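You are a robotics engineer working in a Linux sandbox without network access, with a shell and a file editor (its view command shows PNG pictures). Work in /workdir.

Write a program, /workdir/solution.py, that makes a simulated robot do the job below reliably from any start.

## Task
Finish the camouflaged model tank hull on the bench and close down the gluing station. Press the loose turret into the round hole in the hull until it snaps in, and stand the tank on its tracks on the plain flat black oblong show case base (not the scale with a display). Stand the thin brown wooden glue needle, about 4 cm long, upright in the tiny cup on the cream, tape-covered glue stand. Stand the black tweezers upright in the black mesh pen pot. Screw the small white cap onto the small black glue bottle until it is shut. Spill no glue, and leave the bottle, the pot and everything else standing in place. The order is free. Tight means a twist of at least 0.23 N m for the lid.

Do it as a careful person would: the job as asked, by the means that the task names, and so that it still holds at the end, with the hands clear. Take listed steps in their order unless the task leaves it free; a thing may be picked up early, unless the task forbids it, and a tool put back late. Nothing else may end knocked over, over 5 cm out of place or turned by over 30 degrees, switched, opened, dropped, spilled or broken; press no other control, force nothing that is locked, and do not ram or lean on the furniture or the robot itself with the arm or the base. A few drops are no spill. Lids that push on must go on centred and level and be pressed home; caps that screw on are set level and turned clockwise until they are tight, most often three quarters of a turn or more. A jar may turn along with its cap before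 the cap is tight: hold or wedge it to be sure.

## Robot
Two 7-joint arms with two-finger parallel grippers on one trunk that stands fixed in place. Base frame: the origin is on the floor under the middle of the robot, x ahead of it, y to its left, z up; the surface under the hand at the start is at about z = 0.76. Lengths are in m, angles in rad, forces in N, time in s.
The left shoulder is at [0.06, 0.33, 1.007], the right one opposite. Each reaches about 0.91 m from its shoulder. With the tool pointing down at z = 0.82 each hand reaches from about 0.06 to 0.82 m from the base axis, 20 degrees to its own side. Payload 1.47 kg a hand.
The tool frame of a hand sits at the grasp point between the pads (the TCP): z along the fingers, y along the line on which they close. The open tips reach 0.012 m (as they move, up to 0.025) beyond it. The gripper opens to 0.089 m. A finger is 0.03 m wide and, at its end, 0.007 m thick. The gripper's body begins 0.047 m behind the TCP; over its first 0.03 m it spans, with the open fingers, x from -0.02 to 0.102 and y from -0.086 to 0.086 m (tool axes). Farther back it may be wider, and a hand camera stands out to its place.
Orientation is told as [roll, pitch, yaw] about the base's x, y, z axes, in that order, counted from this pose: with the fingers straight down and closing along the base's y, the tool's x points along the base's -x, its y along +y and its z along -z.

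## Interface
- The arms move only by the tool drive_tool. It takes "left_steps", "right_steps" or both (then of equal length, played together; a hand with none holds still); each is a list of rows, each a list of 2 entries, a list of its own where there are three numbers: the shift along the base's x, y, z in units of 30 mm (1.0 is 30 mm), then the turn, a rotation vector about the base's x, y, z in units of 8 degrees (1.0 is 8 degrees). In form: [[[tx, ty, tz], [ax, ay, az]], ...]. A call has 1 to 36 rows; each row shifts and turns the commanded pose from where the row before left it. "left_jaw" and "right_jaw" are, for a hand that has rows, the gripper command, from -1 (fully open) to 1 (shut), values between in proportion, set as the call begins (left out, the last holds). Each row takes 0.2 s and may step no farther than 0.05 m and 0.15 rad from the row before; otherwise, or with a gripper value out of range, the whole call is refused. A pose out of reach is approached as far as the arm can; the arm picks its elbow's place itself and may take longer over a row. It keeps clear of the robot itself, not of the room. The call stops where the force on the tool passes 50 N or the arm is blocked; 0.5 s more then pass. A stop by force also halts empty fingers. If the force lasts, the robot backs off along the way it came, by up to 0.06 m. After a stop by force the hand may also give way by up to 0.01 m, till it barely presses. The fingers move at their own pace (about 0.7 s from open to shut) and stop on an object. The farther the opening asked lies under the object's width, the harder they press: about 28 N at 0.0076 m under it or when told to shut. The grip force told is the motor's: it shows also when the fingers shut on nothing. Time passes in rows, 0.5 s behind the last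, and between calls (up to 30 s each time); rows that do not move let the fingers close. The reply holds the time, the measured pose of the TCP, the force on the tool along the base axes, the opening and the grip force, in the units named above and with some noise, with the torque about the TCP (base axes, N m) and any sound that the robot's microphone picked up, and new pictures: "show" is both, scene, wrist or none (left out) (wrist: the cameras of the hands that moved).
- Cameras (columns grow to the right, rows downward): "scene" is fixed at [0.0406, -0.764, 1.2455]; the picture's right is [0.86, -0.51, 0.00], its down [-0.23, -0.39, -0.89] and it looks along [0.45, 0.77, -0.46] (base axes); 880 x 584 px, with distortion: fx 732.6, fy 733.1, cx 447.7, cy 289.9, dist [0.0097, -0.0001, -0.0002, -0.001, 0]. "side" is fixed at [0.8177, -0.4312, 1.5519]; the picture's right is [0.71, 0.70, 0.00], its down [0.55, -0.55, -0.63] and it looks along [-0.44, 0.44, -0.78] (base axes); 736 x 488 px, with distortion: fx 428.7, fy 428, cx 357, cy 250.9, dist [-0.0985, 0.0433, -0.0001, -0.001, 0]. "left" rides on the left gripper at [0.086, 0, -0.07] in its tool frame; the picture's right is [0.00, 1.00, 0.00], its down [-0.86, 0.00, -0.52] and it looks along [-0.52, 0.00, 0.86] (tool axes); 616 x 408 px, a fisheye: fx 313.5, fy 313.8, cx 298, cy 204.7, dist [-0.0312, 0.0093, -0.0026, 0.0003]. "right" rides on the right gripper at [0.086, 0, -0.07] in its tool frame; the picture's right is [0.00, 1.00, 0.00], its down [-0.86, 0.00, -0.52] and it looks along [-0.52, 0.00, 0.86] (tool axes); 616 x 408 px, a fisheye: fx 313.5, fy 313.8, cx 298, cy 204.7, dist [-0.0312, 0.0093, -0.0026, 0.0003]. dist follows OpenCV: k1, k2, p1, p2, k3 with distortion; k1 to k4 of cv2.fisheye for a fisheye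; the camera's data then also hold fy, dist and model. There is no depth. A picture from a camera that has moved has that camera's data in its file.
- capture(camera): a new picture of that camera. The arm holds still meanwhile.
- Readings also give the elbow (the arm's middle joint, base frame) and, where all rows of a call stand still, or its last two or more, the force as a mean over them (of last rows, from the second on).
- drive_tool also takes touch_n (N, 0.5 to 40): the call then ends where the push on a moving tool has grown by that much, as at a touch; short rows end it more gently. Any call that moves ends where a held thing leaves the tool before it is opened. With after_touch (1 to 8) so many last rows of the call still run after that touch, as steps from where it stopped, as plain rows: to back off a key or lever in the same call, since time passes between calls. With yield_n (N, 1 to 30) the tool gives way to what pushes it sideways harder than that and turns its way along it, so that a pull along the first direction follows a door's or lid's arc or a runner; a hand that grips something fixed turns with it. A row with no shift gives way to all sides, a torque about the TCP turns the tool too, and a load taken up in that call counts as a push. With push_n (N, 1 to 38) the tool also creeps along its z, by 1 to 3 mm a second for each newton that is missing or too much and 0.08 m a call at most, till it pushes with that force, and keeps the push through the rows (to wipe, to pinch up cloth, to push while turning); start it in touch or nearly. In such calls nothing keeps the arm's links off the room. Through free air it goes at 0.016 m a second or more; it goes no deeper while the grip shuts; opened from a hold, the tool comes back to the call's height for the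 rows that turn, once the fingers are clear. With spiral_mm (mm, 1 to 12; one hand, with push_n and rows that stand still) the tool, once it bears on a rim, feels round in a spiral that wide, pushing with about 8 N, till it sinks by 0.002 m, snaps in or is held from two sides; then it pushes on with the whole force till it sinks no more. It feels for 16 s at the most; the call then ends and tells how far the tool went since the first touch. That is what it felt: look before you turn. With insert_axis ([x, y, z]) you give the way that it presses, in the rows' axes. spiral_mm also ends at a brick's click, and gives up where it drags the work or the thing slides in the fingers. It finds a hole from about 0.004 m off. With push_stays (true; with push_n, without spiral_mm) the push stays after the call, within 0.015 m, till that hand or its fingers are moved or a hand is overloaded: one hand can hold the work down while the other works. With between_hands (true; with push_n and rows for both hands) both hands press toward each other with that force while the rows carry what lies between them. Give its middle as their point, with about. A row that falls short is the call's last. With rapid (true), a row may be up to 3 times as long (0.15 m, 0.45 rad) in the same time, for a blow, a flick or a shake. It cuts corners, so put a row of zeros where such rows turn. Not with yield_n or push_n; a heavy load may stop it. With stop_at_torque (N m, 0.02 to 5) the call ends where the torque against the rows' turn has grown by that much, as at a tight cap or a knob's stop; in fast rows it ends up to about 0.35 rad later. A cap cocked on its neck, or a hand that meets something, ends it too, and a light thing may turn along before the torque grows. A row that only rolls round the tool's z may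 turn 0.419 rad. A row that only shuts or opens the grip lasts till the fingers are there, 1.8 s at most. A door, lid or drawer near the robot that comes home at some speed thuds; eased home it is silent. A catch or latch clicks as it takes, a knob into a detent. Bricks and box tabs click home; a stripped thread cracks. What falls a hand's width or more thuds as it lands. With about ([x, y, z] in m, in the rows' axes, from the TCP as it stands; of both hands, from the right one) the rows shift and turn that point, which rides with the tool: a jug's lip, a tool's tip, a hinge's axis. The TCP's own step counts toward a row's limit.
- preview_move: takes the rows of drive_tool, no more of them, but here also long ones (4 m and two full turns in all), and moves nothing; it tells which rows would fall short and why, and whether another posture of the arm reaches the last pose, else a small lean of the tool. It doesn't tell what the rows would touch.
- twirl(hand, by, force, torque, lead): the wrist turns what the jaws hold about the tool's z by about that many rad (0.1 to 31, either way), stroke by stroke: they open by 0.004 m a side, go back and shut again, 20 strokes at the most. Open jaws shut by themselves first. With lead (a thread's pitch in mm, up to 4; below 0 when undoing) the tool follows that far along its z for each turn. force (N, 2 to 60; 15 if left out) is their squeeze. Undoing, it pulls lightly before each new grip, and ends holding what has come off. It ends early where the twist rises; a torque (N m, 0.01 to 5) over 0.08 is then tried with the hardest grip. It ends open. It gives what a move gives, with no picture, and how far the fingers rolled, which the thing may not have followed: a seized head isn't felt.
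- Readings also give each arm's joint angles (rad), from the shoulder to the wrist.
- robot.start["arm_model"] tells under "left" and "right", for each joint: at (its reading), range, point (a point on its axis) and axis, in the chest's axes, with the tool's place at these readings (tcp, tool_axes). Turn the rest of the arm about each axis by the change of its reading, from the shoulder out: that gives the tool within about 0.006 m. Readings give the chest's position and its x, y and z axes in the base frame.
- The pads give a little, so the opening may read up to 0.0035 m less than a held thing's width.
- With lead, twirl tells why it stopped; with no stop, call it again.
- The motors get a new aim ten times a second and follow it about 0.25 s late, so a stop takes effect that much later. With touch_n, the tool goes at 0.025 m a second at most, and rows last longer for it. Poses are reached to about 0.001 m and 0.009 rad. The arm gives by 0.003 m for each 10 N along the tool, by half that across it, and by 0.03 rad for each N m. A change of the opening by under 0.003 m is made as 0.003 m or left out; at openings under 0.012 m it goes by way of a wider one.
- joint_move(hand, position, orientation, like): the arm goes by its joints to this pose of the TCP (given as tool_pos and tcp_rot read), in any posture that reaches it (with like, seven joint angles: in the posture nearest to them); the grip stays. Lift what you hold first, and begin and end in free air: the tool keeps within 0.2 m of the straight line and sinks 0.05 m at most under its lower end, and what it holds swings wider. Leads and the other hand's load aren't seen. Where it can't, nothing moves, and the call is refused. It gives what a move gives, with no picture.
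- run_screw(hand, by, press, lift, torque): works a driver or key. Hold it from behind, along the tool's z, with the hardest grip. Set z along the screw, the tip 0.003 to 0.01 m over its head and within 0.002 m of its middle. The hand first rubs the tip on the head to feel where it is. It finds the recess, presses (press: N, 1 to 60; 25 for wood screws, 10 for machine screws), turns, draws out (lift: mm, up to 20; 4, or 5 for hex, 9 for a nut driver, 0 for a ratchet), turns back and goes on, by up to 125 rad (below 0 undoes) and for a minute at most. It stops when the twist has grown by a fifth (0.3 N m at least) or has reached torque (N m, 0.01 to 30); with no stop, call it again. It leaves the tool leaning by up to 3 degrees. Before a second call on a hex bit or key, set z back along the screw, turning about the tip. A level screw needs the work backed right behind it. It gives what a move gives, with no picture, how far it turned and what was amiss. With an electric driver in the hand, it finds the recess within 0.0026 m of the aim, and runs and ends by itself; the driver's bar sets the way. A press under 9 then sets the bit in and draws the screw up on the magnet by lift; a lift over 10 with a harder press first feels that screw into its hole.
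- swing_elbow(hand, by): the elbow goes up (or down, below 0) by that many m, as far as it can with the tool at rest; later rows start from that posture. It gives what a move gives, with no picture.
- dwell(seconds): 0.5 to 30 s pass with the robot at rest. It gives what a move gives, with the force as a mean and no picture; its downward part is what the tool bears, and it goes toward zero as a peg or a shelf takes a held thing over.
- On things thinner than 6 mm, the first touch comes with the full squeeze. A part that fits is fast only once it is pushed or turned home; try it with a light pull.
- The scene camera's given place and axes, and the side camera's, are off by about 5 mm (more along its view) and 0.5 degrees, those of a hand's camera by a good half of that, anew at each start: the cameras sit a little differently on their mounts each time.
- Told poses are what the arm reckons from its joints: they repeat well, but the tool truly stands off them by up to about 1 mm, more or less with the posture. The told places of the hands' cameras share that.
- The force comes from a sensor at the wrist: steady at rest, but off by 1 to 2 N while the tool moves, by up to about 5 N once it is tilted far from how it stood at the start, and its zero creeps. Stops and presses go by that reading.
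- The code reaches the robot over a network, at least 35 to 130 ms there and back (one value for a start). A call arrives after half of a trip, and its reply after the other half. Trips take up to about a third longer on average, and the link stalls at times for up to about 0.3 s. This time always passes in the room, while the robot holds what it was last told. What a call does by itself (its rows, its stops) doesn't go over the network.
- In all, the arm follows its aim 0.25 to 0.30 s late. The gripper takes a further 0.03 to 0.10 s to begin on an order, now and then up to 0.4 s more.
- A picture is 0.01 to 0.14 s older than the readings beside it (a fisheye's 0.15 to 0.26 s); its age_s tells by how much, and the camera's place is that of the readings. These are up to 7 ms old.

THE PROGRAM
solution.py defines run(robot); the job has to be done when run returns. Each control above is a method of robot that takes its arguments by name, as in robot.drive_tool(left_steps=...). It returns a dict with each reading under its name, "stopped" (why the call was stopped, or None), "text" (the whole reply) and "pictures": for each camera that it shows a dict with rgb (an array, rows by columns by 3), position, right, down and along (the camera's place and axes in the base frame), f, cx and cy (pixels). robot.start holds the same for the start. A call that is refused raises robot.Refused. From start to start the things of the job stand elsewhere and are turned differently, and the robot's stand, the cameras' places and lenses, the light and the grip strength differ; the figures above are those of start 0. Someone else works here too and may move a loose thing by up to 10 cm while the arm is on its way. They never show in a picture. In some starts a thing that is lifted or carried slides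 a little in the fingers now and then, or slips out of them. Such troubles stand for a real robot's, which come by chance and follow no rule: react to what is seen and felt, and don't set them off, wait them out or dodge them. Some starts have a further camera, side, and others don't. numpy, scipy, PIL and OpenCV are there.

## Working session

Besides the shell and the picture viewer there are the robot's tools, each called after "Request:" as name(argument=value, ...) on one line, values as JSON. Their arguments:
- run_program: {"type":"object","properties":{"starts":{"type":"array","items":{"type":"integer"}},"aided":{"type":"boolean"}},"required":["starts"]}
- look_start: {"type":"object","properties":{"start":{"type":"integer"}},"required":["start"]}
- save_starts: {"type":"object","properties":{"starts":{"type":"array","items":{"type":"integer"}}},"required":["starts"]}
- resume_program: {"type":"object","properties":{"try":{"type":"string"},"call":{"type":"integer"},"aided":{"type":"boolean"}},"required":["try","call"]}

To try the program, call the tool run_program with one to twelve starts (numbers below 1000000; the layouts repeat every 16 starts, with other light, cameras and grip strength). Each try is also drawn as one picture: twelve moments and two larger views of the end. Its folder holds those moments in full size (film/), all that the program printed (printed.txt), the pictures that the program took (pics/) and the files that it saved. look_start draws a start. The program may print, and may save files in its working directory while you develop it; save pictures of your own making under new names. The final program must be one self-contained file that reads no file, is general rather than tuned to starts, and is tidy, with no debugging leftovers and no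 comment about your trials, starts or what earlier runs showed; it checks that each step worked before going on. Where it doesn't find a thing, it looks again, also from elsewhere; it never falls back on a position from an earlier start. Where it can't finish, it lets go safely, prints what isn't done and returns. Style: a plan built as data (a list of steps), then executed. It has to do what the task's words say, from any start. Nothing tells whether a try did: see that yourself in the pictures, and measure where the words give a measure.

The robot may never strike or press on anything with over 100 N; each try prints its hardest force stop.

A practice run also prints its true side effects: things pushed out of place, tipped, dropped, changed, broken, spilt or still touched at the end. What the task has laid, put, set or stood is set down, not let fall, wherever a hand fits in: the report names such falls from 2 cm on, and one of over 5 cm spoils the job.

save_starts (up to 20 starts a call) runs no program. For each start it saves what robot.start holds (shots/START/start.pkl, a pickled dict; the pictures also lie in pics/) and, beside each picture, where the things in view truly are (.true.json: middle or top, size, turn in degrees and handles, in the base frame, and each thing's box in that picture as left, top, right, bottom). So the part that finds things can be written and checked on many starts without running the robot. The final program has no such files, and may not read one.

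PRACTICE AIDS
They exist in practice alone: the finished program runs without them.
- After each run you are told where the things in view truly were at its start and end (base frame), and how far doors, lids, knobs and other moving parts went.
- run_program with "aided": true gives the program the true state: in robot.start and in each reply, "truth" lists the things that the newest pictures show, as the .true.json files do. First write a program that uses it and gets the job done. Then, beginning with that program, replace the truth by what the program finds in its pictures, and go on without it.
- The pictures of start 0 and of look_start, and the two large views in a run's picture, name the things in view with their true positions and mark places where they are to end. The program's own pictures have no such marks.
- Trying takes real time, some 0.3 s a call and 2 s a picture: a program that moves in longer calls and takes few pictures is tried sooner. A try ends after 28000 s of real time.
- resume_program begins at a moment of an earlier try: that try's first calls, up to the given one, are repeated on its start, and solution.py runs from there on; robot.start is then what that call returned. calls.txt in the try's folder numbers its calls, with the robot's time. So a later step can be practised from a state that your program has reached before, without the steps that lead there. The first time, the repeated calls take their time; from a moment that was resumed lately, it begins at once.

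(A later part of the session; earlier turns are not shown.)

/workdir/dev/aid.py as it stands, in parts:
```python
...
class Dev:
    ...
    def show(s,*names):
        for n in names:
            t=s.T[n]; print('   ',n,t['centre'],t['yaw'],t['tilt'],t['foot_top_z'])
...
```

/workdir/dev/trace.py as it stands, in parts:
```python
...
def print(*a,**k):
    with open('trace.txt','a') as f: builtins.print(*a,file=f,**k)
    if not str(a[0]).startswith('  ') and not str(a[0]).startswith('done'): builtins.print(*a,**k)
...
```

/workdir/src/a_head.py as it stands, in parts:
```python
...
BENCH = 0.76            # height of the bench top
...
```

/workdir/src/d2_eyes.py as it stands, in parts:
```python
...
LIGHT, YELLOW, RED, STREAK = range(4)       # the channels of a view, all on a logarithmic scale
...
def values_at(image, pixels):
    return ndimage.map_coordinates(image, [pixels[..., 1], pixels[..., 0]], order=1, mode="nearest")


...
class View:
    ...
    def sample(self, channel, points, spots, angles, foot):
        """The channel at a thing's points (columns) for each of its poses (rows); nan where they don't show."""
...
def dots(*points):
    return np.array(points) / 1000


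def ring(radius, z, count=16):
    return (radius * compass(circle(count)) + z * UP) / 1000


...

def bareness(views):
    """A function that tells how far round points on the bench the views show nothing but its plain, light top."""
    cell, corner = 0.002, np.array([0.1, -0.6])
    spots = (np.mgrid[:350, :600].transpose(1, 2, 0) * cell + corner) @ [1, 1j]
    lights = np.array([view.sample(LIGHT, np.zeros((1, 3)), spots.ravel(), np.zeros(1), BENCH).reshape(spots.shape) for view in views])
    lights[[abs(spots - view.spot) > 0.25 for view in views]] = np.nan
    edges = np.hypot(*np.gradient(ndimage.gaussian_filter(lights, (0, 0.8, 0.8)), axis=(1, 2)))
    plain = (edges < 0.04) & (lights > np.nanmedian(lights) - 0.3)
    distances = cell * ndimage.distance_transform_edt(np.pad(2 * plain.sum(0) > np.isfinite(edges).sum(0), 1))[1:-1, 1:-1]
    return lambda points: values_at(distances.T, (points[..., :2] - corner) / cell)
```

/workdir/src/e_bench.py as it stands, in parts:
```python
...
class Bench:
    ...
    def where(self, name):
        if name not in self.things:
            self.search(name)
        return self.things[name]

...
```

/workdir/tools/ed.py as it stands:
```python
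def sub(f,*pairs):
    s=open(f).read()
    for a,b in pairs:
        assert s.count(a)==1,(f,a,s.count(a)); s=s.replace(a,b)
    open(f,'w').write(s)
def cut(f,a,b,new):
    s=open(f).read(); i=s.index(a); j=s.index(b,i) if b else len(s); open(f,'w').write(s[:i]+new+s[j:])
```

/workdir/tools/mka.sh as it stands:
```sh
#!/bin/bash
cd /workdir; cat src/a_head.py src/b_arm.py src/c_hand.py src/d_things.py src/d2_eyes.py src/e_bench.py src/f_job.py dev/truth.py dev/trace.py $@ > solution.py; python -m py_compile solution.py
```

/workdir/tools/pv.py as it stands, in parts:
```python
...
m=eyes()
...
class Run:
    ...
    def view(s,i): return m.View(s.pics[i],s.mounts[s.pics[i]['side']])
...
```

View /workdir/view/show.png

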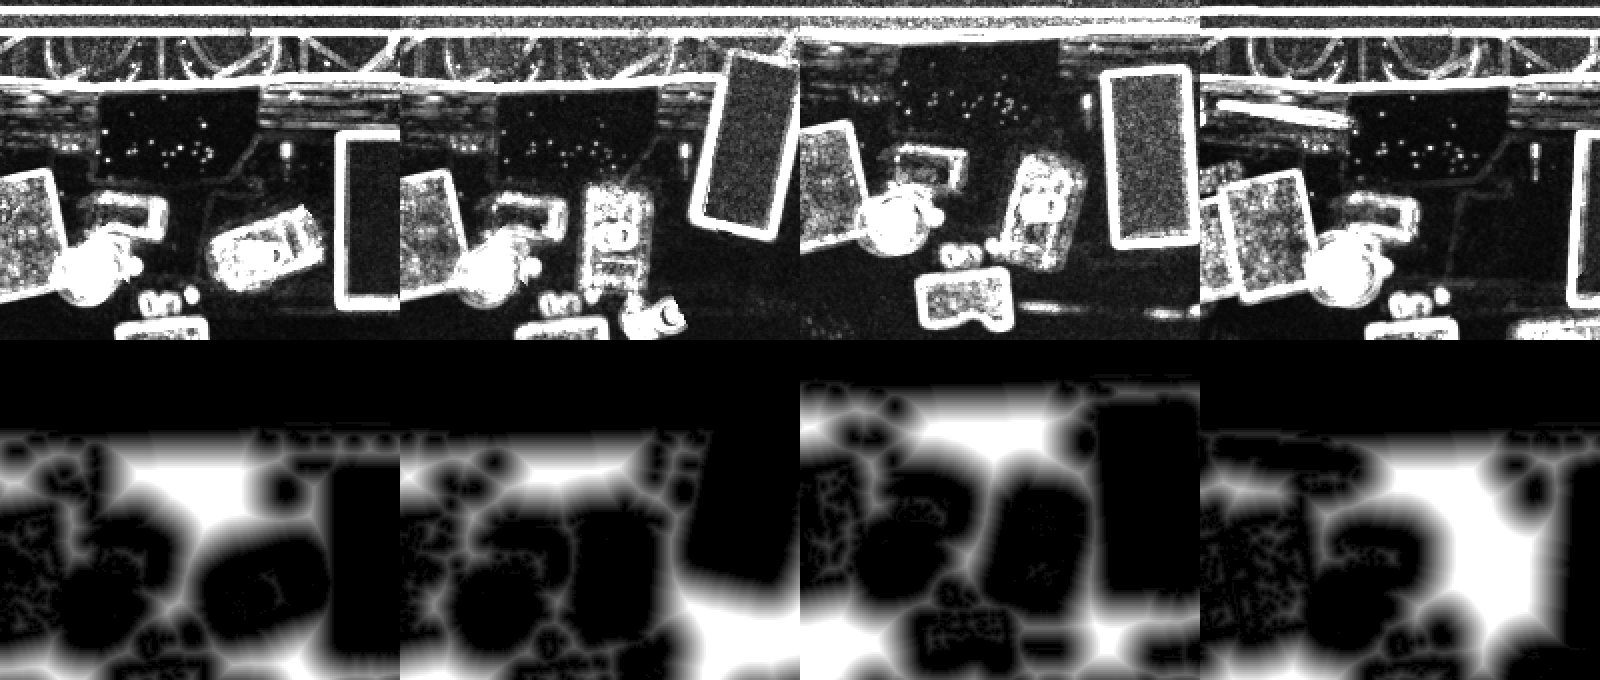

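```bash
cd /workdir; export OMP_NUM_THREADS=1; python - <<'E'
import sys; sys.path.insert(0,'tools')
from ed import *
cut('src/d2_eyes.py','def bareness(',None,'''def bareness(views):
    """A function that tells how far round points on the bench the views show its plain, light top without a speck."""
    cell, corner = 0.002, np.array([0.1, -0.6])
    spots = (np.mgrid[:350, :600].transpose(1, 2, 0) * cell + corner) @ [1, 1j]

    def maps(channel, points):
        values = np.array([view.sample(channel, points, spots.ravel(), np.zeros(1), BENCH).max(1) for view in views])
        return np.where([abs(spots - view.spot) < 0.25 for view in views], values.reshape(-1, *spots.shape), np.nan)

    lights, streaks = maps(LIGHT, dots((0, 0, 0))), maps(STREAK, ring(1, 0, 5))
    edges = np.hypot(*np.gradient(ndimage.gaussian_filter(lights, (0, 0.8, 0.8)), axis=(1, 2)))
    plain = 2 * ((edges < 0.04) & (lights > np.nanmedian(lights) - 0.3)).sum(0) > np.isfinite(edges).sum(0)
    plain &= np.nansum(streaks - 0.02 - np.nanmedian(streaks), 0) < 0
    distances = cell * ndimage.distance_transform_edt(np.pad(plain, 1))[1:-1, 1:-1]
    return lambda points: values_at(distances.T, (points[..., :2] - corner) / cell)
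''')
E
cat > /tmp/t2.py <<'E'
import sys; sys.path.insert(0,'/workdir/tools')
from pv import *
import time
ims=[]
for path in ['runs/053_start36','runs/053_start34','runs/053_start32','runs/053_start38','runs/053_start39','runs/048_start31','runs/048_start33','runs/048_start35','runs/042_start22','runs/042_start23','runs/042_start25','runs/042_start29']:
    r=Run(path); V=[r.view(i) for i in range(r.n)]
    cell, corner = 0.002, np.array([0.1, -0.6])
    spots = (np.mgrid[:350, :600].transpose(1, 2, 0) * cell + corner) @ [1, 1j]
    t=time.process_time(); B=m.bareness(V)(np.stack([spots.real,spots.imag],-1)); print(path,'%.1f s'%(time.process_time()-t),'cm2 >25mm',(B[50:300,50:550]>0.025).sum()*0.04,'>40',(B[50:300,50:550]>0.04).sum()*0.04)
    b=np.clip(B/0.05*255,0,255).astype(np.uint8)[40:310,50:550]; b=np.dstack([b,b,np.where(B[40:310,50:550]>0.025,255,b)]).astype(np.uint8)
    ims.append(b)
cv2.imwrite('view/show.png',np.vstack([np.hstack(ims[k:k+3]) for k in range(0,12,3)]))
E
python /tmp/t2.py
```

```text
runs/053_start36 1.0 s cm2 >25mm 531.44 >40 196.16
runs/053_start34 1.0 s cm2 >25mm 730.6 >40 281.8
runs/053_start32 1.0 s cm2 >25mm 680.5600000000001 >40 206.56
runs/053_start38 1.0 s cm2 >25mm 656.64 >40 252.04
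runs/053_start39 1.1 s cm2 >25mm 759.6 >40 260.92
runs/048_start31 1.2 s cm2 >25mm 838.76 >40 312.76
runs/048_start33 1.1 s cm2 >25mm 910.44 >40 402.88
runs/048_start35 1.0 s cm2 >25mm 775.5600000000001 >40 307.84000000000003
runs/042_start22 1.0 s cm2 >25mm 682.12 >40 254.24
runs/042_start23 1.1 s cm2 >25mm 716.2 >40 256.36
runs/042_start25 1.0 s cm2 >25mm 588.64 >40 206.16
runs/042_start29 1.2 s cm2 >25mm 642.2 >40 235.48000000000002
```

View /workdir/view/show.png

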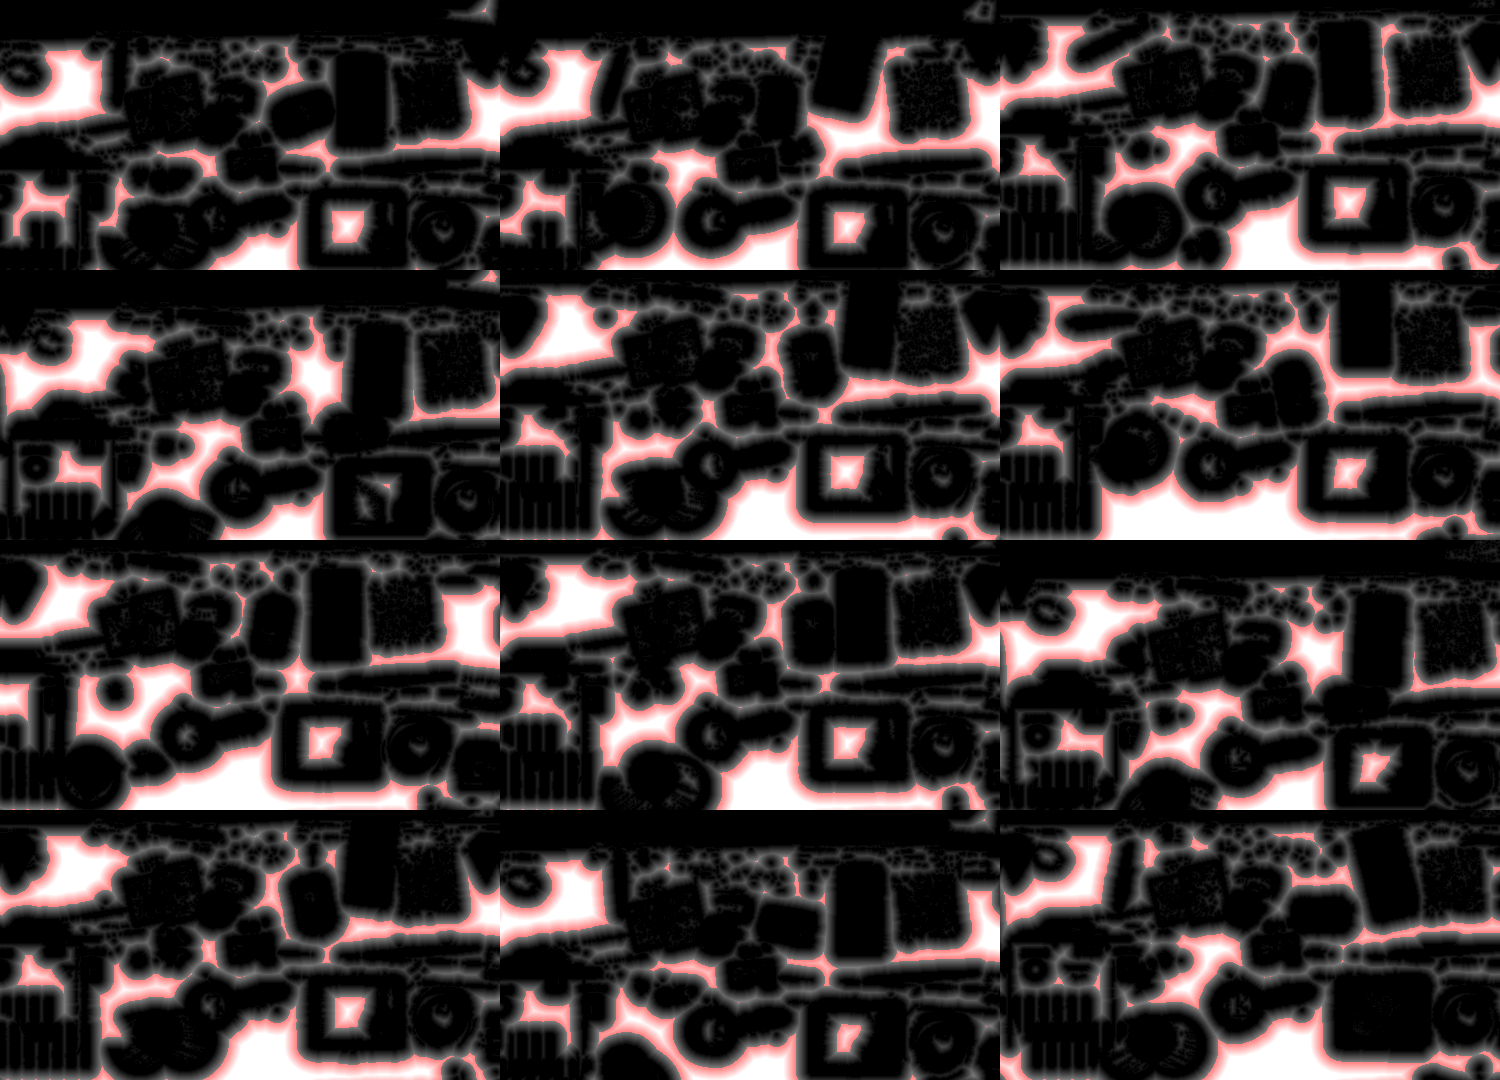

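```bash
cd /workdir; tools/mka.sh; cp -r src /workdir/dev/src_054
```

```text
(no output)
```

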